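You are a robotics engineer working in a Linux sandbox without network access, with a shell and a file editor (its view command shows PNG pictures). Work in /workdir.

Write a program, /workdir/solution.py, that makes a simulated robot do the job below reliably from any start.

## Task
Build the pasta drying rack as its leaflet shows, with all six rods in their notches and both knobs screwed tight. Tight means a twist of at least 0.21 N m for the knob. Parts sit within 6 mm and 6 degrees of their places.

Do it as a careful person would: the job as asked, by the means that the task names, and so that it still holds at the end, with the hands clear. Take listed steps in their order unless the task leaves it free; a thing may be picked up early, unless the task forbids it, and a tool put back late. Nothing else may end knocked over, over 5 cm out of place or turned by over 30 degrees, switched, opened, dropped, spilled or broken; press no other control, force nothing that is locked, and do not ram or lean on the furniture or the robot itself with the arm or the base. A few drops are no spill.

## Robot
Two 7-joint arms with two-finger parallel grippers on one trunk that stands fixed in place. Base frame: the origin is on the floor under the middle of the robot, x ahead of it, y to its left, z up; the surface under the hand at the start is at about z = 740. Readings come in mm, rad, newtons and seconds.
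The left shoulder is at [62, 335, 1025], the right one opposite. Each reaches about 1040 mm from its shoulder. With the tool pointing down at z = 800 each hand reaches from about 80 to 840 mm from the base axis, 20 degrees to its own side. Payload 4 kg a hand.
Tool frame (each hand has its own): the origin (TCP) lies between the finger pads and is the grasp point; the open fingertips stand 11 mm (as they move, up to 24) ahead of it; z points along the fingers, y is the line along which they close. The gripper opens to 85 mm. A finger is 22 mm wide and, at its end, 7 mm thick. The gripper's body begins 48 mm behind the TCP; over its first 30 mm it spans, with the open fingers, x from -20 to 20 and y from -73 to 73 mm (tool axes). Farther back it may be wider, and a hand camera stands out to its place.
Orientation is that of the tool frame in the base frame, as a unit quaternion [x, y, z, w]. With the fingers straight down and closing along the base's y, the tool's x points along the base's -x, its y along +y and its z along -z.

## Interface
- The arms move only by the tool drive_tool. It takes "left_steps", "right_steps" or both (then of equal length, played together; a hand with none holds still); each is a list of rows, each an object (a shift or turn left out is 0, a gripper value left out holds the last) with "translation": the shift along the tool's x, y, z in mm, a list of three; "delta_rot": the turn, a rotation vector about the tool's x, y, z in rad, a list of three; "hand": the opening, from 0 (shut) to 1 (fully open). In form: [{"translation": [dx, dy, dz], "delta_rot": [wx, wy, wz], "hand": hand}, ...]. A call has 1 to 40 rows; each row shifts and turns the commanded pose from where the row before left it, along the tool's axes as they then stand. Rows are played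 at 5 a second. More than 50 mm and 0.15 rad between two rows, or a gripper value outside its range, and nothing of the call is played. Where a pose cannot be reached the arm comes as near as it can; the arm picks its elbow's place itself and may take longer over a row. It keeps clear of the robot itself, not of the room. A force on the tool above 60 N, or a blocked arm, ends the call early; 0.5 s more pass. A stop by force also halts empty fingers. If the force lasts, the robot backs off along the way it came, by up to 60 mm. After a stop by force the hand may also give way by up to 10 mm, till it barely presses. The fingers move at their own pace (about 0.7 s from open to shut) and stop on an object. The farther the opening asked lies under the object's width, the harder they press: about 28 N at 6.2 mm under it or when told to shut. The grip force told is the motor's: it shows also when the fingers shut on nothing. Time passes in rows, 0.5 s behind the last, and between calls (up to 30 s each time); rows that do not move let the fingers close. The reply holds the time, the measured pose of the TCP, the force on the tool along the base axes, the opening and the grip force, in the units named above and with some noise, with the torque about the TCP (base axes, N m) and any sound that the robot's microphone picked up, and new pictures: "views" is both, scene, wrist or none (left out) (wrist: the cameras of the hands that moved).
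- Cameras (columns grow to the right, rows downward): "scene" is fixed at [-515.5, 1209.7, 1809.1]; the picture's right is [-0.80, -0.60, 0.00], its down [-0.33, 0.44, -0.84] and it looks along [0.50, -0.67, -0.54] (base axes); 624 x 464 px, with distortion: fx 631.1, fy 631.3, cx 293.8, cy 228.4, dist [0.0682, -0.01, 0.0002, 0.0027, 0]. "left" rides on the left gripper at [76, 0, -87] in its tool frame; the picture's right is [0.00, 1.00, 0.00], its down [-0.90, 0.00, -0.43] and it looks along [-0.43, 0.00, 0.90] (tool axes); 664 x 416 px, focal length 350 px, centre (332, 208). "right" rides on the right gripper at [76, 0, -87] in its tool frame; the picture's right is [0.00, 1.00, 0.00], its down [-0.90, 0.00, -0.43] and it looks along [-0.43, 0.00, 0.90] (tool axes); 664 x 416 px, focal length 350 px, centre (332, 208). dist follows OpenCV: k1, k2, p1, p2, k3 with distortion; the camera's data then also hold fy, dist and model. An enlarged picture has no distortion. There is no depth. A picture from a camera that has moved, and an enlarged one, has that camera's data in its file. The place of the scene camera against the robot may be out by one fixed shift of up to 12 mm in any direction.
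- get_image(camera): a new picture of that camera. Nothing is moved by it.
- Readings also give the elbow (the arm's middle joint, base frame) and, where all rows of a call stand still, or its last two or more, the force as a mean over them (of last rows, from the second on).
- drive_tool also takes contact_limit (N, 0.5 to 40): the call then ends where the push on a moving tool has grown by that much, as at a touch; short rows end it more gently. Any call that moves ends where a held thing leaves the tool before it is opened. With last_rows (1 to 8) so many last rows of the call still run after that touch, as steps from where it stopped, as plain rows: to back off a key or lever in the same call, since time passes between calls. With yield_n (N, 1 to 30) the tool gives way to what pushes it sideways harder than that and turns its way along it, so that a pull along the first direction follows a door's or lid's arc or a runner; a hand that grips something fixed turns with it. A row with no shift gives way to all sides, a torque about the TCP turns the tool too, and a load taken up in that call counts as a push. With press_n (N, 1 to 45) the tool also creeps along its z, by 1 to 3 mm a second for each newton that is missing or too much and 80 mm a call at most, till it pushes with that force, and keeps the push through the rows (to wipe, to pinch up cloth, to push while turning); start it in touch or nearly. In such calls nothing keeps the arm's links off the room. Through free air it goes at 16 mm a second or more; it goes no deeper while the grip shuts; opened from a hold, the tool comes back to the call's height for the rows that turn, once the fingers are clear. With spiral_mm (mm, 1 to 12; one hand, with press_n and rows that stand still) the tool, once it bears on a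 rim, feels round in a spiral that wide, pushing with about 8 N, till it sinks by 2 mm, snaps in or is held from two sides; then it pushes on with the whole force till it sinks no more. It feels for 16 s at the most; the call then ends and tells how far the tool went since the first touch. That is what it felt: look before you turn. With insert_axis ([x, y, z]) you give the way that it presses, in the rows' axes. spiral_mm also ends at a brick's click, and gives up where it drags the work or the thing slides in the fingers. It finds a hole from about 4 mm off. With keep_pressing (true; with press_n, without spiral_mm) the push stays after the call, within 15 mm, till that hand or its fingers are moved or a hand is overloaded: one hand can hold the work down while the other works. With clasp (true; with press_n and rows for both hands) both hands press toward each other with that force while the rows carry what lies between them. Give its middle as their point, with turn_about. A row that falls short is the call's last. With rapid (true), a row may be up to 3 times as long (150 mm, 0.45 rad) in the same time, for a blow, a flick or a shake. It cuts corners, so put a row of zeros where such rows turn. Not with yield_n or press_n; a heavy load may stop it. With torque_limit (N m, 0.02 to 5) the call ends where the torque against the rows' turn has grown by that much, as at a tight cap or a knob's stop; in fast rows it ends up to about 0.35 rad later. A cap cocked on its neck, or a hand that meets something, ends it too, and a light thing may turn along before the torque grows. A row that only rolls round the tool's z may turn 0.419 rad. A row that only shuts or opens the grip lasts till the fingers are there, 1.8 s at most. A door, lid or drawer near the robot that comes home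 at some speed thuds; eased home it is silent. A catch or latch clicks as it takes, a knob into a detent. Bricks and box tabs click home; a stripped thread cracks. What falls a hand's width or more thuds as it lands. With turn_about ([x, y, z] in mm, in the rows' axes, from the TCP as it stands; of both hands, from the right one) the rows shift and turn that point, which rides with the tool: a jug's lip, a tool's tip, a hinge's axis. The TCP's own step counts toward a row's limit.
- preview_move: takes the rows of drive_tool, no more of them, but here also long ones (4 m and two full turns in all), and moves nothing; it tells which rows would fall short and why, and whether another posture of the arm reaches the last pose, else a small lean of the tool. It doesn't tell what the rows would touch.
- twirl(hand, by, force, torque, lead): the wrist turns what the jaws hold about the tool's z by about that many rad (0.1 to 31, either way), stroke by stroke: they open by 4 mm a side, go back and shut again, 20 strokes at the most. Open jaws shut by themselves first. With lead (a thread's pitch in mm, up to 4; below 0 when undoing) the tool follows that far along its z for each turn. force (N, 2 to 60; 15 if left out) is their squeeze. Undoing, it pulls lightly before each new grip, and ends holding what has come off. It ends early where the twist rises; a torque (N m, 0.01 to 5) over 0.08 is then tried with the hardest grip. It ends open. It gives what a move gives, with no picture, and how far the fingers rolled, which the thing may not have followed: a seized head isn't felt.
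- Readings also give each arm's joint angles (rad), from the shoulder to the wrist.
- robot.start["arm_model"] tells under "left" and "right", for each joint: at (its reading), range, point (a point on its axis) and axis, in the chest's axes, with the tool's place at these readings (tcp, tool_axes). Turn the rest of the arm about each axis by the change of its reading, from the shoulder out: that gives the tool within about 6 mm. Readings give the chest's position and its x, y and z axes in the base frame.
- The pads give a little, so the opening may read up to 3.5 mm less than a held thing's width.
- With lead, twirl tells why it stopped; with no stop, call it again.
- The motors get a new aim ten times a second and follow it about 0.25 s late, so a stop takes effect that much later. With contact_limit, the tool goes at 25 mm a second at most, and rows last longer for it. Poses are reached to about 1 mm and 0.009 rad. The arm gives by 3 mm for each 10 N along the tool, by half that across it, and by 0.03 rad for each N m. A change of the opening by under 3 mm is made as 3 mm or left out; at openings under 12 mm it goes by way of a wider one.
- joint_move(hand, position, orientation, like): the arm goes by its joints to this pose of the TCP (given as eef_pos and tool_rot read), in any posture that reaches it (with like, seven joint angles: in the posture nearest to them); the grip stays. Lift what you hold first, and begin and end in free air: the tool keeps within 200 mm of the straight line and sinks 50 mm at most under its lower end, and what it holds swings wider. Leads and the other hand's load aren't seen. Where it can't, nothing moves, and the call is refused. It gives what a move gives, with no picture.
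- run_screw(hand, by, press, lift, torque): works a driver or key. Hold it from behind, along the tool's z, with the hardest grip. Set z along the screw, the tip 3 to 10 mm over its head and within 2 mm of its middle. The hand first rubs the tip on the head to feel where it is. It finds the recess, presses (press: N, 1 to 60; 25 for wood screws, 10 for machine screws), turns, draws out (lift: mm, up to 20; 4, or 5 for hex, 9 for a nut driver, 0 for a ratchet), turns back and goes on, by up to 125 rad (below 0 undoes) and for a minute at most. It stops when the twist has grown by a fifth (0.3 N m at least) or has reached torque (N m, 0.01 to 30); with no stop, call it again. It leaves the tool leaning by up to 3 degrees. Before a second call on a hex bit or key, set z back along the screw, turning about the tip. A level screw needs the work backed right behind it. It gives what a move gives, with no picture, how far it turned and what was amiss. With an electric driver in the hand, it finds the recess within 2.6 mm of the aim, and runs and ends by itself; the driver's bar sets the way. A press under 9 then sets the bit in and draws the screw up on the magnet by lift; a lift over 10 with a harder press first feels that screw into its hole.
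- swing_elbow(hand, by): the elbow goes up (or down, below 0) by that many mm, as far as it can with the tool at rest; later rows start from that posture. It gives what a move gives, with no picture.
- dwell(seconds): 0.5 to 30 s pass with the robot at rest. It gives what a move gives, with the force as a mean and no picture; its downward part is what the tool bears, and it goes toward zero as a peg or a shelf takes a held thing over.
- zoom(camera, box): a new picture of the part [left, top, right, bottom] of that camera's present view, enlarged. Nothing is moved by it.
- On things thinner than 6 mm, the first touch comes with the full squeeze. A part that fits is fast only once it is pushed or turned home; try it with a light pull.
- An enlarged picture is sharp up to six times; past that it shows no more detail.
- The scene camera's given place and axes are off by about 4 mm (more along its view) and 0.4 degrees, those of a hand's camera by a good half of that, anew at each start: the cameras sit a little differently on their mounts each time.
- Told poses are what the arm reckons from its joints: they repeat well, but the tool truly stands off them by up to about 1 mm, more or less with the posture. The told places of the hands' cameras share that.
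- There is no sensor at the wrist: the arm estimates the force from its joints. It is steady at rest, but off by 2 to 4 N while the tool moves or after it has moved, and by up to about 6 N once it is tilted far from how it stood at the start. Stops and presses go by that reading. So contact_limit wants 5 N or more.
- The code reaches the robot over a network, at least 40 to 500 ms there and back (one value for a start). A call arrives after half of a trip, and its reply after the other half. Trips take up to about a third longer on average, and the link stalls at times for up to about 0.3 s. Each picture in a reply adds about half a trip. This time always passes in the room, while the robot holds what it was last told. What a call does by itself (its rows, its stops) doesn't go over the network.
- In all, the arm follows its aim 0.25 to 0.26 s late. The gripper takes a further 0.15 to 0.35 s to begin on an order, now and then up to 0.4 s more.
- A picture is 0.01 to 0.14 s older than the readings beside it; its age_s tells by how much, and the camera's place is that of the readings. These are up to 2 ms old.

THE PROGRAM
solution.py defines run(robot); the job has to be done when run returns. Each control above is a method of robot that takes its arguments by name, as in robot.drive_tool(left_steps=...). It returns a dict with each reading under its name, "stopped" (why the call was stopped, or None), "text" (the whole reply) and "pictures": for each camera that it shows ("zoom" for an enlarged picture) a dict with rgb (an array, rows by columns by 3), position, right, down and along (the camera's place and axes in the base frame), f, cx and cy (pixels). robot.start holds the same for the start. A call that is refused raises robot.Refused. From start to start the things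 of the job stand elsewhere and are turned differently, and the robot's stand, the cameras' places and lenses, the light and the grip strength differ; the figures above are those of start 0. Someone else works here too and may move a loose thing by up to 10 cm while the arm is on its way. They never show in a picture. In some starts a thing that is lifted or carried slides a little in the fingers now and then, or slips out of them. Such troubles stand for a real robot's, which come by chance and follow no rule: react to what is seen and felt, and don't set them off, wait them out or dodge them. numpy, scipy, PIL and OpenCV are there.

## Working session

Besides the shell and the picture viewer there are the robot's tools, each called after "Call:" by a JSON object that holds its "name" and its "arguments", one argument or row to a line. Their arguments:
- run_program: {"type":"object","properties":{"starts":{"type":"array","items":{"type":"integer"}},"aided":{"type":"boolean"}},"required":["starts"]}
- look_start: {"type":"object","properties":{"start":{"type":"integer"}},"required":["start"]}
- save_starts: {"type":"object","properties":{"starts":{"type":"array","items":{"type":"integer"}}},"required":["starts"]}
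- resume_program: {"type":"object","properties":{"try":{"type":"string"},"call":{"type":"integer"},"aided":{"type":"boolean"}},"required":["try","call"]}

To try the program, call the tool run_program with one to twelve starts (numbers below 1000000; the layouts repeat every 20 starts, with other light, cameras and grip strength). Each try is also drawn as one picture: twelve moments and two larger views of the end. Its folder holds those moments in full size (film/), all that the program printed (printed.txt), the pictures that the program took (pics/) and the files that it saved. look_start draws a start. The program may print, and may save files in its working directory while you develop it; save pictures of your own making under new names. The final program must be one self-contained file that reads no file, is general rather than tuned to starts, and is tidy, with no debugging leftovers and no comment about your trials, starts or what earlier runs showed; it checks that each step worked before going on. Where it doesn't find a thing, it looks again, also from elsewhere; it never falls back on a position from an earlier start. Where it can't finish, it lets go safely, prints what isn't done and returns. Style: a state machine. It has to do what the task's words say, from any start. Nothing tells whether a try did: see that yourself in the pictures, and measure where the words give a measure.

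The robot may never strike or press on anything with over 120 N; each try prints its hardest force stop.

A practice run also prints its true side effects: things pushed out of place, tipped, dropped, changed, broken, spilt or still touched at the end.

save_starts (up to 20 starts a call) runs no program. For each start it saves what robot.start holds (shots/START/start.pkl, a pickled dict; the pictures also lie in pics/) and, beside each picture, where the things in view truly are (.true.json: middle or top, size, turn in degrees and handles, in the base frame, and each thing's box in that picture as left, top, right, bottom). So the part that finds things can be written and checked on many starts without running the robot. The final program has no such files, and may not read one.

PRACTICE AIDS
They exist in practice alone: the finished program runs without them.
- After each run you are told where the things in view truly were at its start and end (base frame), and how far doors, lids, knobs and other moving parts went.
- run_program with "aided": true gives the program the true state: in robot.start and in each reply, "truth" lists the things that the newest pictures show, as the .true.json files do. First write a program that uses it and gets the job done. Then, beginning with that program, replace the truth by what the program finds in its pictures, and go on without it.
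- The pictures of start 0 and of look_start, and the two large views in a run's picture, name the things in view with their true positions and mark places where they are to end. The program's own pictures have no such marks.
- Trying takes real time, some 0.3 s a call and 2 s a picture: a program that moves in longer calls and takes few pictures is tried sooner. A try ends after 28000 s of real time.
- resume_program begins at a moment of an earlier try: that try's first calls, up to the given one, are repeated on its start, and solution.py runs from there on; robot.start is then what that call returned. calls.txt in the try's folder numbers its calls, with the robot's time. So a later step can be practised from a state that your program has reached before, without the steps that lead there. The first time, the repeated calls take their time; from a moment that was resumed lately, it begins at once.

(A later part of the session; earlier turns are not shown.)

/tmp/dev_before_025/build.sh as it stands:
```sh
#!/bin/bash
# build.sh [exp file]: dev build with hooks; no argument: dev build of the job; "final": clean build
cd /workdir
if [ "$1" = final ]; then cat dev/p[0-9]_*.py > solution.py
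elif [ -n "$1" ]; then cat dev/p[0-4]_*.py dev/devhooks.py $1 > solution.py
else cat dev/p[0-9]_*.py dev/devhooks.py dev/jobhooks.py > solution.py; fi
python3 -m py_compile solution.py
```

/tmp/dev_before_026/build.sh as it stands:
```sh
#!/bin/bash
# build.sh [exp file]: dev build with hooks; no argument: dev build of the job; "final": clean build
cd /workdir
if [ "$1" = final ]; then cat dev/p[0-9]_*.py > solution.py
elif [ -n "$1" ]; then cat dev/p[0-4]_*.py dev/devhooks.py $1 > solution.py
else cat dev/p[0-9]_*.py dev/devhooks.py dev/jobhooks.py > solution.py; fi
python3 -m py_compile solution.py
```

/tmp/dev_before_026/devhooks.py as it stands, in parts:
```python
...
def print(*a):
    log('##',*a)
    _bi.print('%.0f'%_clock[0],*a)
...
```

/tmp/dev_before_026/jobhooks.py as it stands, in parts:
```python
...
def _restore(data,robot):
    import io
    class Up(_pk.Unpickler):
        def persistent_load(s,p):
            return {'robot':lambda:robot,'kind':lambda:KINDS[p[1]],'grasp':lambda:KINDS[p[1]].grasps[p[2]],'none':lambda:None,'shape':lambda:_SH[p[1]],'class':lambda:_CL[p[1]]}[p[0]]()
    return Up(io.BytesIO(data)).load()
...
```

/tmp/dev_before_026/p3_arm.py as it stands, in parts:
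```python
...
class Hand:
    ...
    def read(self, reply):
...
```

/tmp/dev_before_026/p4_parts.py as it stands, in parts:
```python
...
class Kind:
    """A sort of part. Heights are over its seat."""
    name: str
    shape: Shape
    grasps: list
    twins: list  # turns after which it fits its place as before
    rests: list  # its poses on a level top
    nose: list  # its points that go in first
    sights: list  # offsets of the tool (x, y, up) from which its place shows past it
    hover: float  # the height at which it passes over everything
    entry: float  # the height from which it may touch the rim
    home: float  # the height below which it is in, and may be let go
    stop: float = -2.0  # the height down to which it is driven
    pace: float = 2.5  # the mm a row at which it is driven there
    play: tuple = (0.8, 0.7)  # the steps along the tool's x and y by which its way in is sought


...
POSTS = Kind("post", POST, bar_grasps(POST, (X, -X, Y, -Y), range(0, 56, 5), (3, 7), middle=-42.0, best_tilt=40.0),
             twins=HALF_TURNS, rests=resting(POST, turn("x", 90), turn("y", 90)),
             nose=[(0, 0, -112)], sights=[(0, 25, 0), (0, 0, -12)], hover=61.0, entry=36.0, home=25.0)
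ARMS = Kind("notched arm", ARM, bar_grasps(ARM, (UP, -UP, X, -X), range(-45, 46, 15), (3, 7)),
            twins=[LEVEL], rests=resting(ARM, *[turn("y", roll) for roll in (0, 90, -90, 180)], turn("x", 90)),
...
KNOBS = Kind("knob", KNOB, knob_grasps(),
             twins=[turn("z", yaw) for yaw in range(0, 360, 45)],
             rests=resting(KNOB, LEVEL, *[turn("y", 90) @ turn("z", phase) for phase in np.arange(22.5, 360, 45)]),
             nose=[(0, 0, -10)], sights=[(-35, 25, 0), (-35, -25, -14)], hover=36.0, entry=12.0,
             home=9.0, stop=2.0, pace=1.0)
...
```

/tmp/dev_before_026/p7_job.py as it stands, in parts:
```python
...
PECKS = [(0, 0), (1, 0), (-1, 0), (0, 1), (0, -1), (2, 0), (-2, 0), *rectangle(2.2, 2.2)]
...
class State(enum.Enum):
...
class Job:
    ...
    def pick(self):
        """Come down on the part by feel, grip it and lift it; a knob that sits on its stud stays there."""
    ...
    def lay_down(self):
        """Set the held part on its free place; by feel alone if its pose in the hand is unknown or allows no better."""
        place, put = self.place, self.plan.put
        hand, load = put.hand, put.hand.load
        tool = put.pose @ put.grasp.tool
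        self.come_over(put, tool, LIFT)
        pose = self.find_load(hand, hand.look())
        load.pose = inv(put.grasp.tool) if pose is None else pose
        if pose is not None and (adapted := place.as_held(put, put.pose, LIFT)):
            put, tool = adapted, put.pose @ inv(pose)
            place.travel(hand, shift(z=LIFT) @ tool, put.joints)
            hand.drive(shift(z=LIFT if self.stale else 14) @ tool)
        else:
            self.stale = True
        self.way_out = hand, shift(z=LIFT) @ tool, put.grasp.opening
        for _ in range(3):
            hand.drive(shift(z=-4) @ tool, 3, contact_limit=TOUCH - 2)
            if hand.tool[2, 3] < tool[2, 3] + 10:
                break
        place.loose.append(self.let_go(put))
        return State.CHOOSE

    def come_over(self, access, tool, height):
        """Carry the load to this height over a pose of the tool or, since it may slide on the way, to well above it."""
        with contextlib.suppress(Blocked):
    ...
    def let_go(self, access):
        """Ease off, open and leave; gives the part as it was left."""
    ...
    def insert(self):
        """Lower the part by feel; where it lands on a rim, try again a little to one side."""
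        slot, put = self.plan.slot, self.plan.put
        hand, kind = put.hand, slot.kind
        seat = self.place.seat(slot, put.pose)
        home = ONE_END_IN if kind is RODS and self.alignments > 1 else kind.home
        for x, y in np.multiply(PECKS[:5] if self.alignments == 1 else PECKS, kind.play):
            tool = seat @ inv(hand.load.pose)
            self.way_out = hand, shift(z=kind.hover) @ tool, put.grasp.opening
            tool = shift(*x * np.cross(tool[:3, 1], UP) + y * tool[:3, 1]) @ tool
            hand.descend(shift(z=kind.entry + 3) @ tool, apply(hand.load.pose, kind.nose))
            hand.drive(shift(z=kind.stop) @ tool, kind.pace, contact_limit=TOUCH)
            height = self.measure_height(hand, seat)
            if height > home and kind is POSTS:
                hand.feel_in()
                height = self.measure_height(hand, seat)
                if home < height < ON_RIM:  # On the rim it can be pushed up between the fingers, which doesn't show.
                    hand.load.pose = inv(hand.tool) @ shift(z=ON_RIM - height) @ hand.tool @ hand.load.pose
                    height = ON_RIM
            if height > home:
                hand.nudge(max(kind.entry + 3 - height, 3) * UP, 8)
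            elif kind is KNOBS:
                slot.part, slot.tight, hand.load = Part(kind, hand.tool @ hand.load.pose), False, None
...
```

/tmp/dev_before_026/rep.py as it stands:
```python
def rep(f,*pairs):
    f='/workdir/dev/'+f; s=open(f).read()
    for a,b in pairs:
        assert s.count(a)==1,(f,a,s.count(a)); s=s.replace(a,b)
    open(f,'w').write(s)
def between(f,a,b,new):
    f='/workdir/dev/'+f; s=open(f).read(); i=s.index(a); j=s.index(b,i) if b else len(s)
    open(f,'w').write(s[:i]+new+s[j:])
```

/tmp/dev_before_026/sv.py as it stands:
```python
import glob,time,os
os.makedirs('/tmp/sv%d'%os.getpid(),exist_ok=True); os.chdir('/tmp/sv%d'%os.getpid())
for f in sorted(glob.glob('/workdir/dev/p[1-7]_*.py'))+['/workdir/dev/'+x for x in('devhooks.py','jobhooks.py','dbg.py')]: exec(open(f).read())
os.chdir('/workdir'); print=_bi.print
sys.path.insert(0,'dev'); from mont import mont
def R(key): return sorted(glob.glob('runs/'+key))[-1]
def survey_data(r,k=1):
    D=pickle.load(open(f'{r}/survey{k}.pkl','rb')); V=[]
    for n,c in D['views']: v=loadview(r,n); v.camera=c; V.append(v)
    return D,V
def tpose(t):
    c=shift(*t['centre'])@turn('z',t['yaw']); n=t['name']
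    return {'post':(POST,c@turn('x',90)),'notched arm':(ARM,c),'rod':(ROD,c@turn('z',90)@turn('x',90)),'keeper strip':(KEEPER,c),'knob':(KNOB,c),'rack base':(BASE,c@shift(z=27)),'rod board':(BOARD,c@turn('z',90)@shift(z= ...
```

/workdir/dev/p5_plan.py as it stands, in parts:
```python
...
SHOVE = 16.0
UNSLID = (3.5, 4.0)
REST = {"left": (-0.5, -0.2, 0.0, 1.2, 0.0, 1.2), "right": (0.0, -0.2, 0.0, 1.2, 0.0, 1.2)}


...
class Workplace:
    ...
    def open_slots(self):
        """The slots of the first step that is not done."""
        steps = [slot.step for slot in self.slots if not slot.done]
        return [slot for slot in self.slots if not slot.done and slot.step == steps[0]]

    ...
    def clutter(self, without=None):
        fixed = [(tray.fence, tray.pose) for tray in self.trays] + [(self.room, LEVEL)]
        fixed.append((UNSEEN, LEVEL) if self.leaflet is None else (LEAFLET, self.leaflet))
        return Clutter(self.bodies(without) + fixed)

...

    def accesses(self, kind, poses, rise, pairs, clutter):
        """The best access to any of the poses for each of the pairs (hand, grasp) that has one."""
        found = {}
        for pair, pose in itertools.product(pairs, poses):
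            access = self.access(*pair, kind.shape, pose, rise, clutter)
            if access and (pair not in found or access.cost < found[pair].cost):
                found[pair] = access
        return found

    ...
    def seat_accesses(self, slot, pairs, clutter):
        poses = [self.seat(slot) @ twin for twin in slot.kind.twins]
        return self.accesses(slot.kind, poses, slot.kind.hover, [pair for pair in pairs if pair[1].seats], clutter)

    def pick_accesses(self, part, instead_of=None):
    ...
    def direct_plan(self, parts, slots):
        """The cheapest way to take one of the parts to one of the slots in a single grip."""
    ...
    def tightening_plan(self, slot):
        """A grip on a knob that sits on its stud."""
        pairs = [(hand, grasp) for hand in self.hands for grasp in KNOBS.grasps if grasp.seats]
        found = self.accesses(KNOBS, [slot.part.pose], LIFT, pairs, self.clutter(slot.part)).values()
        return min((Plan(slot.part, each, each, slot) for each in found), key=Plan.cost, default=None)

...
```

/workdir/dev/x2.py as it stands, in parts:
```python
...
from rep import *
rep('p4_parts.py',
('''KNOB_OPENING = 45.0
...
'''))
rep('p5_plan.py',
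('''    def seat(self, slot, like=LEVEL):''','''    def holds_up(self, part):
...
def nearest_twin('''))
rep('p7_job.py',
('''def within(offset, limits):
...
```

```bash
cd /workdir; export OMP_NUM_THREADS=1; python3 - <<'EOF'
import sys; sys.path.insert(0,'dev')
from rep import *
rep('p4_parts.py',
("""    play: tuple = (0.8, 0.7)  # the steps along the tool's x and y by which its way in is sought
""","""    play: tuple = (0.8, 0.7)  # the steps by which its way in is sought: away from the camera, and across
    aim: tuple = (0.0, 0.0)  # where that search begins
"""),
("""hover=61.0, entry=36.0, home=25.0)
""","""hover=61.0, entry=36.0, home=25.0,
             play=(1.2, 0.7), aim=(0.8, 0.0))
"""))
rep('p7_job.py',
("""        for x, y in np.multiply(PECKS[:5] if self.alignments == 1 else PECKS, kind.play):
""","""        for count, (x, y) in enumerate(np.multiply(PECKS[:5] if self.alignments == 1 else PECKS, kind.play) + kind.aim):
"""),
("""            if height > home and kind is POSTS:
""","""            if height > home and kind is POSTS and count > 1:
"""),
("""        place.loose.append(self.let_go(put))
        return State.CHOOSE
""","""        place.loose.append(self.let_go(put))
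        if put is self.plan.pick:
            place.loose[-1].failed = ((hand, put.grasp),)
        return State.CHOOSE
"""))
rep('p5_plan.py',
("""    def accesses(self, kind, poses, rise, pairs, clutter):
        \"\"\"The best access to any of the poses for each of the pairs (hand, grasp) that has one.\"\"\"
        found = {}
        for pair, pose in itertools.product(pairs, poses):
            access = self.access(*pair, kind.shape, pose, rise, clutter)
""","""    def accesses(self, kind, poses, rise, pairs, clutter, to_turn=False):
        \"\"\"The best access to any of the poses for each of the pairs (hand, grasp) that has one.\"\"\"
        found = {}
        for pair, pose in itertools.product(pairs, poses):
            access = self.access(*pair, kind.shape, pose, rise, clutter)
            if access and to_turn:  # The wrist needs room for a whole stroke.
                access.cost += (access.joints[6] * access.hand.arm.signs[6] - STROKE_START) ** 2
"""),
("""        return self.accesses(slot.kind, poses, slot.kind.hover, [pair for pair in pairs if pair[1].seats], clutter)
""","""        pairs = [pair for pair in pairs if pair[1].seats]
        return self.accesses(slot.kind, poses, slot.kind.hover, pairs, clutter, to_turn=slot.kind is KNOBS)
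"""),
("""self.clutter(slot.part)).values()""","""self.clutter(slot.part), to_turn=True).values()"""),
("""UNSLID = (3.5, 4.0)
""","""UNSLID = (3.5, 4.0)
STROKE_START = -0.5
"""))
EOF
awk 'length>120{print FILENAME": "FNR}' dev/p*_*.py
cat > dev/t43.py <<'EOF'
exec(open('dev/sv.py').read())
first=True
for r in sorted(glob.glob('runs/025*')):
    fs=sorted(glob.glob(r+'/s*_choose.pkl'))
    for f in fs:
        try: J=_restore(open(f,'rb').read(),None)
        except Exception as e: continue
        W=J.place
        if W.base is None or J.stale: continue
        sl=W.open_slots()
        if not sl or sl[0].kind is not KNOBS: continue
        if first: print([(h.arm.signs,h.arm.low[6],h.arm.high[6]) for h in W.hands]); first=False
        parts=[p for p in W.loose if p.kind is KNOBS]; free=[s for s in sl if not s.part]
        t=time.time(); P=W.direct_plan(parts,free) if parts and free else None
        if P: print(r[5:],f[-16:-11],P.put.hand.side,P.put.pose[:2,3].round(),P.put.joints,'cost %.1f'%P.put.cost,'%.1fs'%(time.time()-t))
        else: print(r[5:],f[-16:-11],None)
EOF
timeout 550 python3 dev/t43.py; grep -n "accesses\|def lay_down\|lay_down" dev/jobhooks.py dev/mock.py
```

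```text
[(array([-1.,  1.,  1.,  1.,  1.,  1.,  1.]), np.float64(-3.05433), np.float64(3.05433)), (array([ 1.,  1., -1.,  1., -1.,  1., -1.]), np.float64(-3.05433), np.float64(3.05433))]
025_start109 s0773 right [287.  55.] [ 1.04  0.37 -0.    1.56  0.    1.21  0.38] cost 0.5 0.7s
025_start109 s0819 left [511. 109.] [ 0.46  0.5   0.    1.36  0.    1.29 -0.3 ] cost 0.5 0.6s
025_start109 s0887 None
025_start109 s0920 None
025_start109 s0983 None
025_start109 s1032 left [287.  55.] [ 0.02  0.3  -1.11  1.83  0.29  1.19 -1.06] cost 0.9 0.3s
025_start109 s1109 None
025_start111 s0718 None
025_start111 s0770 left [506. 174.] [ 0.34  0.43  0.    1.47  0.    1.25 -0.5 ] cost 0.5 0.6s
025_start111 s0839 None
025_start111 s0871 left [279. 225.] [ 2.28  0.26  2.09  2.11 -0.24  1.17 -0.25] cost 0.9 0.3s
025_start113 s0702 left [443. 194.] [ 0.34  0.28  0.    1.68  0.    1.18 -0.38] cost 0.5 0.6s
025_start113 s0797 None
025_start113 s0854 None
025_start113 s0904 None
025_start113 s0948 left [363. -22.] [ 0.86  0.41 -0.    1.49 -0.    1.24 -0.11] cost 0.6 0.3s
025_start114 s0955 right [261.  96.] [ 1.13  0.42  0.    1.47 -0.    1.25  0.89] cost 0.6 0.9s
025_start114 s1055 left [492. 109.] [ 0.47  0.46  0.    1.42  0.    1.27 -0.13] cost 0.6 0.3s
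025_start114 s1121 left [492. 108.] [ 0.48  0.46  0.    1.42  0.    1.27 -0.14] cost 0.6 0.3s
025_start115 s0695 left [505. 140.] [ 0.4   0.46  0.    1.43  0.    1.26 -0.51] cost 0.5 0.6s
025_start115 s0779 left [284. 202.] [ 2.2   0.25  1.93  2.08 -0.25  1.16 -0.26] cost 0.8 0.3s
025_start116 s0724 left [505. 193.] [ 0.3   0.41 -0.    1.49 -0.    1.24 -0.43] cost 0.4 0.6s
025_start116 s0805 left [308.  77.] [-0.08  0.3  -1.12  1.84  0.29  1.18 -0.48] cost 0.5 0.3s
025_start116 s0863 left [307.  77.] [ 1.68  0.3   1.12  1.84 -0.29  1.19 -0.6 ] cost 0.6 0.3s
025_start116 s0909 left [307.  76.] [ 1.68  0.3   1.12  1.84 -0.29  1.18 -0.6 ] cost 0.6 0.3s
025_start117 s0726 None
025_start117 s0779 left [408. -80.] [ 0.87  0.58  0.    1.21 -0.    1.35 -0.44] cost 0.4 0.6s
025_start117 s0847 None
025_start117 s0877 left [416. 151.] [ 0.07  0.29 -0.52  1.71  0.15  1.19 -0.2 ] cost 0.6 0.3s
025_start118 s0822 left [363. 166.] [-0.44  0.29 -1.18  1.87  0.29  1.18 -0.45] cost 0.6 0.6s
025_start118 s0870 left [363. 166.] [-0.44  0.29 -1.18  1.87  0.29  1.18 -0.45] cost 0.6 0.5s
025_start118 s0939 None
025_start118 s0968 None
025_start118 s0997 left [362. 167.] [-0.45  0.29 -1.19  1.87  0.29  1.18 -0.45] cost 0.6 0.3s
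025_start120 s0819 right [292.  11.] [ 0.97  0.29 -0.    1.67  0.    1.18  0.45] cost 0.4 0.5s
025_start120 s0912 None
025_start120 s0941 left [515.  69.] [ 0.52  0.55  0.    1.26  0.    1.33 -0.37] cost 0.4 0.3s
025_start123 s0754 left [449.  28.] [ 0.66  0.47  0.    1.39  0.    1.27 -0.37] cost 0.4 0.8s
025_start123 s0844 None
025_start123 s0874 left [424. 257.] [ 0.99  0.32  1.03  1.79 -0.3   1.2  -0.37] cost 0.6 0.4s
025_start126 s0684 left [556. 222.] [ 0.21  0.51 -0.    1.33 -0.    1.3  -0.34] cost 0.5 0.7s
025_start126 s0775 None
025_start126 s0805 left [356. 109.] [-0.15  0.32 -1.03  1.8   0.3   1.19 -0.31] cost 0.6 0.4s
```

```bash
cd /workdir; cat dev/p6_find.py
```

```text
# ----------------------------------------------------------------------------
# Finding things on the table
# ----------------------------------------------------------------------------

SURE, SEEN, LIKELY = 0.66, 0.55, 0.45  # shares of a shape's edges that pictures bear out
IN_SIGHT = 150.0  # the length of edge that tells whether a bar is there


def ramp(values, low, high):
    return np.clip((values - low) / (high - low), 0, 1)


class Plane:
    """Pictures laid flat on a level plane: for each cell its edge, how light it is and what colour it has."""

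    CELL = 2.0
    XS, YS = np.arange(150, 860, CELL), np.arange(-520, 800, CELL)

    def __init__(self, views, z, screens=()):
        points = np.stack(np.broadcast_arrays(self.XS, self.YS[:, None], z), -1)
        layers = sum(self.lay_flat(view, points, screens) for view in views)
        layers /= np.maximum(layers[..., :1], 1)
        left, top, width, height = cv2.boundingRect((layers[..., 0] > 0).astype(np.uint8))
        self.layers = layers[top:top + height + 1, left:left + width + 1]
        self.corner = np.array([self.XS[left], self.YS[top]])
        self.z = z

    @staticmethod
    def lay_flat(view, points, screens):
        coarse = points[1::3, 1::3]
        seen = view.sees(coarse.reshape(-1, 3), screens).reshape(coarse.shape[:2]).astype(np.uint8)
        seen = cv2.resize(cv2.erode(seen, np.ones((2, 2))), points.shape[1::-1], interpolation=cv2.INTER_NEAREST) > 0
        pixels = np.clip(view.project(points)[0], -9, 9999)
        colour = np.log(view.sample(view.smooth, pixels) - 12)
        gx, gy = (cv2.Sobel(colour, -1, *order) / 8 for order in ((1, 0), (0, 1)))
        power = (gx ** 2 + gy ** 2).sum(-1) + 0.07 ** 2
        warmth, light = cv2.split(view.sample(view.tones, pixels))
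        layers = [seen, (gx ** 2 - gy ** 2).sum(-1) / power, 2 * (gx * gy).sum(-1) / power,
                  ramp(warmth, -0.42, -0.25), ramp(-warmth, 0.48, 0.62) * ramp(light, -0.9, -0.5), light]
        return np.stack(layers, -1).astype(np.float32) * seen[..., None]

    def sweep(self, yaws, scores, count, apart):
        """The best (score, pose) of some score maps over all places and yaws, lying well apart."""
        found = []
        for yaw in yaws:
            rot = turn("z", -yaw)[:2, :2]
            corners = np.array([(0, 0), (1, 0), (0, 1), (1, 1)]) * self.layers.shape[1::-1] @ rot.T
            size = np.ceil(np.ptp(corners, axis=0)).astype(int)
            layers = [cv2.warpAffine(self.layers[..., k:k + 3], np.c_[rot, -corners.min(0)], size) for k in (0, 3)]
            score = scores(Layers(*cv2.split(layers[0]), *cv2.split(layers[1]), yaw))
            rows, columns = np.nonzero((score >= cv2.dilate(score, np.ones((7, 25)))) & (score > 0.1))
            for k in np.argsort(-score[rows, columns])[:count]:
                x, y = self.corner + self.CELL * ((columns[k], rows[k]) + corners.min(0)) @ rot
                found.append((score[rows[k], columns[k]], shift(x, y, self.z) @ turn("z", yaw)))
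        return distinct(found, apart)[:count]


def distinct(found, apart):
    """The best of scored poses, leaving out those within apart = (along, across, degrees) of a better one."""
    kept, inverses = [], np.empty((0, 4, 4))
    for score, pose in sorted(found, key=lambda each: -each[0]):
        offsets = np.abs(inverses @ pose)
        turns = np.degrees(np.arctan2(offsets[:, 1, 0], offsets[:, 0, 0]))
        if not (np.c_[offsets[:, :2, 3], turns] <= apart).all(1).any():
            kept.append((score, pose))
            inverses = np.r_[inverses, [inv(pose)]]
    return kept


class Layers:
    """A plane's maps, turned so that a yaw runs along their rows. What no picture shows counts as undecided."""

    def __init__(self, seen, cos, sin, wood, blue, light, yaw):
        edge = cos * np.float32(np.cos(np.radians(2 * yaw))) + sin * np.float32(np.sin(np.radians(2 * yaw)))
        unseen = 1 - seen
        self.along = cv2.dilate(np.maximum(-edge, 0), np.ones((2, 1))) + 0.25 * unseen
        self.across = cv2.dilate(np.maximum(edge, 0), np.ones((1, 2))) + 0.25 * unseen
        self.seen, self.wood, self.blue, self.light = seen, wood + 0.5 * unseen, blue + 0.3 * unseen, light

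    @staticmethod
    def mean(layer, length, width, *offsets):
        """The mean over a rectangle round each cell, or one map for each offset (mm) of the rectangle."""
        mean = cv2.blur(layer, [2 * int(side / Plane.CELL / 2) + 1 for side in (length, width)])
        return [np.roll(mean, (round(-y / Plane.CELL), round(-x / Plane.CELL)), (0, 1)) for x, y in offsets] or mean

    def outline(self, length, width, slack=0):
        """How well the sides and ends of a rectangle show."""
        sides = self.mean(self.along, 0.85 * length, 0, (0, width / 2), (0, -width / 2))
        across = cv2.dilate(self.across, np.ones((1, int(2 * slack / Plane.CELL) + 1)))
        ends = self.mean(across, 0, 0.8 * width, (length / 2, 0), (-length / 2, 0))
        return np.sqrt(np.abs(sides[0] * sides[1])) * (0.4 + 0.3 * (ends[0] + ends[1]))

    def base(self):
        return self.outline(280, 170, 2) * self.mean(self.wood, 270, 160)

    def board(self):
        return self.outline(330, 260, 2) * ramp(self.mean(self.blue, 320, 250), 0.05, 0.35)

    def bar(self):
        return np.max([self.outline(222, width, 8) * self.mean(self.wood, 200, width - 5) ** 2
                       for width in (12, 20, 24, 28, 36)], 0)

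    def leaflet(self):
        """Its lower edge runs across the rows, with the table before it and at both ends."""
        front, sheet = self.mean(self.wood, 12, 400, (-9, 0), (9, 0))
        ends = self.mean(self.wood, 12, 30, (9, 228), (9, -228))
        table = self.mean(self.wood, 40, 60, (-25, 0))[0]
        board = self.mean(self.blue, 40, 400, (25, 0))[0]
        return np.maximum(front - sheet, 0) * (1 + ends[0] + ends[1]) / 3 * table * (1 - board)

    def knob(self):
        """A grey spot on the table, darker or less like wood than what is round it."""
        light, wood, blue = (self.mean(layer, 20, 20) for layer in (self.light, self.wood, self.blue))
        darker = np.tanh(3 * (self.mean(self.light, 6, 6, *circle(25, 12)) - light))
        contrast = np.maximum(darker, 0.8 * (self.mean(self.wood, 6, 6, *circle(25, 12)) - wood)).mean(0)
        table = ramp(self.mean(self.wood + self.blue, 80, 80), 0.2, 0.55)
        return contrast * table * (1 - wood) * (1 - 0.5 * blue) * self.mean(self.seen, 24, 24) ** 2


def best_fit(views, shape, guesses, deviation, screens):
    """The best of the fits from these guesses, of which the likeliest are fitted a second time."""
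    fits = sorted((Fit(views, shape, guess, deviation, screens) for guess in guesses), key=Fit.gain)
    return max((Fit(views, shape, fit.pose, deviation / 2, screens) for fit in fits[-3:]), key=Fit.gain)


def level_fit(views, shape, guess, screens):
    """The fit of a thing that stands flat on the table."""
    return best_fit(views, shape, [guess], spread((4, 4, 1.5), (0.2, 0.2, 1.5)), screens)


def find_boards(views):
    places = Plane(views, TRAY_Z).sweep(np.arange(-21, 22, 1.5), Layers.board, 2, (250, 200, 90))
    fits = [level_fit(views, BOARD, pose, ()) for _, pose in places]
    return [Tray(fit.pose, CRADLES if fit.pose[1, 3] < 50 else RIM) for fit in fits if fit.support > 0.4]


def find_leaflet(views):
    places = Plane(views, TABLE_Z).sweep(np.arange(-36, 37, 1.5), Layers.leaflet, 6, (60, 300, 90))
    return next((pose @ turn("z", -90) @ turn("x", -29) for _, pose in places if pose[0, 3] > 520), None)


def find_base(views, guesses, cargo, screens):
    """The base's fit, near one of the guesses or anywhere else; cargo is what stands on it, in its frame."""
    places = Plane(views, TABLE_Z + 18, screens).sweep(np.arange(0, 180, 1.5), Layers.base, 4, (40, 40, 15))
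    fits = [level_fit(views, BASE, guess, screens + [(shape, guess @ pose) for shape, pose in cargo])
            for guess in guesses + [pose @ shift(z=36) for _, pose in places]]
    return max(fits, key=Fit.merit, default=None)


def bar_places(views, z, screens):
    """Where some bar seems to lie with its top at about this height, likeliest first: the top's middle, x along it."""
    found = []
    for view in views:
        found += Plane([view], z, screens).sweep(range(0, 180, 2), Layers.bar, 14, (70, 12, 12))
    return [pose for _, pose in distinct(found, (25, 10, 6))]


@functools.cache
def lying(kind):
    """A bar's ways to lie with its top in the origin and its length along x."""
    ways = [turn("z", flip - heading(rest[:3, :3] @ kind.shape.axis)) @ shift(z=-2 * rest[2, 3]) @ rest
            for rest in kind.rests for flip in (0, 180) if rest[2, 3] < 20]
    return ways[:1] if kind in (RODS, KEEPERS) else ways


def fit_bar(views, kind, guesses, along, across, degrees, screens):
    """The best fit from these guesses, with deviations along and across the bar and of its direction."""
    axis = kind.shape.axis
    deviation = spread(np.where(axis, along, across), np.where(axis, 6.0, degrees))
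    return best_fit(views, kind.shape, guesses, deviation, screens)


def levelled(views, fit, screens):
    """A bar's roll shows poorly, and one that lies mostly lies on a side: prefer such a fit if it is about as good."""
    shape, up = fit.shape, fit.pose[2, :3]
    if shape is ROD or abs(up @ shape.axis) > 0.5:
        return fit
    sides = np.eye(3)[shape.axis == 0]
    roll = np.radians((heading(sides @ up) + 45) % 90 - 45)
    guess = fit.pose @ twist(np.r_[0, 0, 0, roll * np.cross(*sides)])
    level = best_fit(views, shape, [guess], spread(3.5, 1.0 - 0.3 * shape.axis), screens)
    return level if level.gain() > 0.85 * fit.gain() else fit


def refit(views, part, screens):
    """Fit a part anew, also as it might be mistaken: a bar end for end, rolled over or shifted along."""
    if part.kind is KNOBS:
        guesses = [part.pose @ turn("z", phase) for phase in (-15, 0, 15)]
        return best_fit(views, KNOB, guesses, spread(2.5, (5, 5, 6)), screens)
    turns = [frame((inv(lying(part.kind)[0]) @ way)[:3, :3]) for way in lying(part.kind)]
    guesses = [part.pose @ shift(*slide * part.kind.shape.axis) @ rot for slide in (-11, 0, 11) for rot in turns]
    return levelled(views, fit_bar(views, part.kind, guesses, 4.0, 3.0, 1.2, screens), screens)


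def confirm(views, part, screens):
    """Fit a part that should lie within a few millimetres of where it is thought to be."""
    if part.kind is KNOBS:
        return refit(views, part, screens)
    return levelled(views, best_fit(views, part.kind.shape, [part.pose], spread(2.5, 1.3), screens), screens)


def likeness(views, kind, fit, screens):
    """How well a fitted bar shows in wide pictures: by its edges, and by being of its own sort of wood all over."""
    offsets = np.diag(kind.shape.extent * (1 - kind.shape.axis)) / 2
    points = apply(fit.pose, (part_balls(kind.shape)[:, None, :3] + np.r_[offsets, -offsets]).reshape(-1, 3))
    tones = np.vstack([view.sample(view.tones, view.project(points[:, None])[0])[view.sees(points, screens), 0]
                       for view in views])
    if len(tones) < len(points) / 2:
        return 0.0
    pale = ramp(np.median(tones @ (2, 1)), -0.65, -0.1)
    wood = ramp(tones[:, 0], -0.42, -0.28).mean()
    return fit.merit() * wood * min(1.0, 0.4 + 1.2 * (1 - pale if kind is ARMS else pale))


def overlap(points, bodies):
    """Do many of these points lie in one of the bodies?"""
    return any((Clutter([body]).gaps(np.c_[points, np.zeros(len(points))]) < 5).mean() > 0.4 for body in bodies)


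def select(scored, wanted, bodies, least):
    """Of scored parts the best that take up no other thing's room, and no more of a kind than are wanted."""
    parts = []
    for score, part in sorted(scored, key=lambda each: -each[0]):
        core = apply(part.pose, part_balls(part.kind.shape)[:, :3])
        if (score > least and part.kind in lacking(wanted, parts)
                and not overlap(core, bodies + [other.body for other in parts])):
            parts.append(part)
    return parts


def lacking(wanted, parts):
    """The wanted kinds (one entry for each part) that are left when these parts are counted."""
    return list((Counter(wanted) - Counter(part.kind for part in parts)).elements())


def find_bars(views, wanted, z, tilt, screens, rivals):
    """Bars of the wanted kinds at about this height and up to about this tilt, or better ones of the scored rivals."""
    line = np.linspace(-100, 100, 9)[:, None] * X - 7 * UP
    scored = list(rivals)
    for place in bar_places(views, z, screens)[:12 + 2 * len(wanted)]:
        sure = select(scored, wanted, screens, SURE)
        if not overlap(apply(place, line), screens + [part.body for part in sure]):
            for kind in dict.fromkeys(lacking(wanted, sure)):
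                fit = fit_bar(views, kind, [place @ way for way in lying(kind)], 8.0, 3.5 + tilt, tilt, screens)
                scored.append((likeness(views, kind, fit, screens), Part(kind, fit.pose)))
    parts = select(scored, wanted, screens, LIKELY)
    for part in parts:
        part.pose = refit(views, part, screens + [other.body for other in parts if other is not part]).pose
    return parts


def dark_ball(views, middle, reach, screens=()):
    """Where within reach of this point the pictures best show a knob's dark outline, and how well."""
    steps = np.linspace(-reach, reach, 23)
    points = middle + np.stack(np.meshgrid(steps, steps, steps), -1).reshape(-1, len(steps), 3)
    scores = []
    for view in views:
        if not view.sees(middle + 14 * np.r_[np.eye(3), -np.eye(3)[:2]], screens).all():
            continue
        pixels, depth = view.project(points)
        zoom, corner = 2 * depth.mean() / view.focal, view.project(middle)[0]
        patch = cv2.warpAffine(view.smooth[..., 0], np.c_[zoom * np.eye(2), 130 - zoom * corner], (260, 260),
                               borderMode=cv2.BORDER_REPLICATE)
        slope = np.dstack([cv2.Sobel(np.log(cv2.blur(patch, (2, 2))), -1, *order) for order in ((1, 0), (0, 1))])
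        rim = 0
        for ray in np.array(circle(1.0)):
            stretch = cv2.line(np.zeros((75, 75), np.uint8), *np.rint(37 + np.outer((28, 36), ray)).astype(int), 1)
            rim += cv2.dilate(np.tanh(np.maximum(slope @ ray, 0) * max(0.75, 0.6 * zoom)) ** 2, stretch, borderValue=0)
        scores.append(view.sample(cv2.blur(rim / 24, (5, 5)), 130 + zoom * (pixels - corner)))
    if not scores:
        return 0.0, middle
    score = np.mean(scores, 0) * (1 - 0.05 * (norm(points - middle) / reach) ** 2)
    return score.max(), points.reshape(-1, 3)[np.argmax(score)]


def find_knobs(views, z, screens):
    """What may be knobs at about this height, scored; how they lie takes a closer look."""
    scored = []
    for spot, place in Plane(views, z, screens).sweep([0], Layers.knob, 8, (25, 25, 90)):
        outline, middle = dark_ball(views, place[:3, 3], 16, screens)
        if middle[0] > NEAREST_TABLE + 10:
            scored.append((np.sqrt(spot * outline), Part(KNOBS, shift(*middle), sure=False)))
    return scored


def fit_knob(views, middle, screens):
    """The fit of a knob that lies any way round near this point."""
    for reach in (28, 8):
        middle = dark_ball(views, middle, reach)[1]
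    turns = [turn("z", yaw) @ turn("y", tilt) @ turn("z", phase) for tilt in range(0, 181, 30) for phase in (0, 22.5)
             for yaw in np.linspace(0, 360, max(1, round(12 * np.sin(np.radians(tilt)))), endpoint=False)]
    return best_fit(views, KNOB, [shift(*middle) @ rot for rot in turns], spread(1.8, (9, 9, 7)), screens)


class Finder:
    """Looks over the table and tells the workplace what lies where."""

    TARGETS = {"right": [(510, -290), (390, -140)],
               "left": [(620, 130), (430, 120), (390, 350), (390, 560), (560, 480)]}
    CALIBRATION_SIGHTS = ((0, 300, (180,)), (90, 240, (90, 135)), (180, 300, (180, 0)), (270, 240, (270, 225)))

    def __init__(self, place):
        self.place = place
        self.uncalibrated = list(place.hands)
        self.surveys = 0
        self.phantoms = []

    def survey(self):
        place = self.place
        sights = self.overview()
        views = [view for _, view in sights]
        if not views:
            raise Blocked("neither hand gets to a place from which it sees the table")
        self.find_rack(views)
        for hand in list(self.uncalibrated):
            self.calibrate(hand, [view for owner, view in sights if owner is hand])
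        for hand, view in sights:
            view.camera = view.tool @ hand.mount
        self.find_parts(views)
        self.find_trays(views)

    def overview(self):
        """Wide pictures of the whole table, (hand, view); each time from somewhat other places."""
        place, sights = self.place, []
        aside = np.array([*circle(35, 5)[2 * self.surveys % 5], 0]) * (self.surveys > 0)
        self.surveys += 1
        for hand in reversed(place.hands):
            targets = [((*target, TRAY_Z) + aside, 450) for target in self.TARGETS[hand.side]]
            if hand.side == "left" and place.built:
                targets += [(apply(place.base, (x, 0, 150)), 330) for x in (-70, 70)]
            for target, reach in targets:
                if place.visit(hand, place.vantages(hand, target, reach, (165, 180, 195), (0, 10, 20), (180,))):
                    sights.append((hand, hand.look()))
        return sights

    def find_rack(self, views):
        place = self.place
        leaflet = find_leaflet(views)
        place.leaflet = place.leaflet if leaflet is None else leaflet
        if place.leaflet is None:
            raise Lost("the leaflet is not in sight")
        cargo = [(part.kind.shape, inv(place.base) @ part.pose) for part in place.built]
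        fit = find_base(views, [] if place.base is None else [on_table(place.base)], cargo, [(LEAFLET, place.leaflet)])
        if not fit or fit.support < 0.4:
            raise Lost("the base is not in sight")
        place.base = on_table(fit.pose if place.base is None else nearest_twin(fit.pose, HALF_TURNS, place.base))
        place.settle()

    def calibrate(self, hand, wide_views):
        """Learn how the camera sits on the hand from the wide pictures that show the base and from closer ones."""
        place = self.place
        fits = [Fit([view], BASE, place.base, spread(3.0, 1.0)) for view in wide_views]
        views = [view for view, fit in zip(wide_views, fits) if fit.support > SEEN and fit.length > 700]
        middle = place.base[:3, 3] - 15 * UP
        own_side = (heading(hand.arm.shoulder - middle),)
        for yaw, reach, bearings in self.CALIBRATION_SIGHTS:
            yaws = (yaw - 20, yaw, yaw + 20)
            options = (place.vantages(hand, middle, reach, yaws, (15, 30), bearings)
                       or place.vantages(hand, middle, reach + 40, yaws, (20, 40), own_side))
            if place.visit(hand, options):
                views.append(hand.look())
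        place.base = on_table(calibrate(hand, views, BASE, place.base, spread((5, 5, 1), (0.15, 0.15, 3))))
        self.uncalibrated.remove(hand)

    def find_trays(self, views):
        known = {tray.fence: tray for tray in self.place.trays}
        for tray in find_boards(views):
            if tray.fence not in known or gap(tray.pose, known[tray.fence].pose)[0] > 10:
                known[tray.fence] = tray
                tray.line_up(self.place.loose)
        self.place.trays = list(known.values())

    def find_parts(self, views):
        """Find again the parts that lie where they did or in their seats, then search for the others."""
        place = self.place
        for slot in place.slots:
            if slot.part and slot.kind is not KNOBS and not place.bears(slot):
                fit = confirm(views, slot.part, place.screens(slot.part))
                if fit.length > IN_SIGHT and fit.support < LIKELY:
                    slot.part = None
        wanted = [slot.kind for slot in place.slots if not slot.part]
        seated = [Part(slot.kind, place.seat(slot), sure=False) for slot in place.open_slots()]
        scored = [self.recognise(views, part) for part in place.loose + seated if part.kind is not KNOBS]
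        scored += [(1.0, Part(KNOBS, part.pose, part.failed, sure=False)) for part in place.loose if part.kind is KNOBS]
        place.loose = select(scored, wanted, [], SURE)
        for z, tilt in ((TRAY_Z + 19, 1.5), (TRAY_Z + 30, 6.0), (place.base[2, 3] + 175, 5.0), (TRAY_Z + 55, 9.0)):
            if bars := [kind for kind in lacking(wanted, place.loose) if kind is not KNOBS]:
                place.loose += filter(place.holds_up, find_bars(views, bars, z, tilt, place.screens(), scored))
        for z in (TRAY_Z + 10, place.base[2, 3] + 185):
            if knobs := [kind for kind in lacking(wanted, place.loose) if kind is KNOBS]:
                scored = [(score * 0.8 ** sum(norm(part.pose[:3, 3] - each) < 25 for each in self.phantoms), part)
                          for score, part in find_knobs(views, z, place.screens()) if place.holds_up(part)]
                place.loose += select(scored, knobs, place.screens(), LIKELY)

    def recognise(self, views, part):
        """How well wide pictures show a bar where it is thought to be, and the bar as they show it."""
        screens = self.place.screens(part)
        fit = confirm(views, part, screens)
        return likeness(views, part.kind, fit, screens), Part(part.kind, fit.pose, part.failed, part.sure)

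    def close_views(self, points, reach, screens=()):
        """Up to three enlarged pictures of the points from well different sides, past the screens."""
        place, middle = self.place, points.mean(0)
        hand = place.hands[int(middle[1] < -100)]

        def eye(vantage):
            return (vantage[1] @ hand.mount)[:3, 3]

        def effort(vantage):
            return vantage[0] + norm(vantage[2] - hand.joints)

        options = place.vantages(hand, middle, reach, range(60, 301, 40), (15, 35), range(0, 360, 45))
        options = [option for option in options
                   if not any(hidden(shape, pose, eye(option), middle[None] + 20 * UP)[0] for shape, pose in screens)]
        views = []
        while len(views) < 3 and place.visit(hand, sorted(options, key=effort)):
            views.append(hand.look(points))
            options = [each for each in options if angle(views[-1].camera[:3, 3] - middle, eye(each) - middle) > 32]
        return views

    def inspect(self, part):
        """Take a close look at a part; is it there?"""
        screens, middle = self.place.screens(part), part.pose[:3, 3]
        if part.kind is KNOBS:
            fit = fit_knob(self.close_views(middle + 32 * np.r_[np.eye(3), -np.eye(3)], 220, screens), middle, screens)
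        else:
            fit = refit(self.close_views(part.corners, 280, screens), part, screens)
        if fit.merit() < SEEN:
            self.phantoms.append(middle)
            return False
        part.pose, part.sure = fit.pose, True
        part.normalise()
        return True
```

```bash
cd /workdir; export OMP_NUM_THREADS=1; python3 - <<'EOF'
import sys; sys.path.insert(0,'dev')
from rep import *
rep('p7_job.py',
("""        if put is self.plan.pick:
            place.loose[-1].failed = ((hand, put.grasp),)
""","""        if self.plan.put is self.plan.pick:
            place.loose[-1].failed = ((hand, self.plan.pick.grasp),)
"""))
EOF
dev/build.sh; awk 'length>120{print FILENAME": "FNR}' dev/p*_*.py; (time timeout 570 python3 dev/mock.py 15 4 0) 2>&1 | tail -20
```

```text
1001 The rack is built and both knobs are tight.
15 sim 1001 s, calls 726, pics 152, real 15 s, built 14 /tmp/mock11196
1214 The rack is built and both knobs are tight.
4 sim 1214 s, calls 841, pics 164, real 61 s, built 14 /tmp/mock11196
1180 The rack is built and both knobs are tight.
0 sim 1180 s, calls 790, pics 156, real 22 s, built 14 /tmp/mock11196

real	1m37.916s
user	1m37.348s
sys	0m0.524s
```

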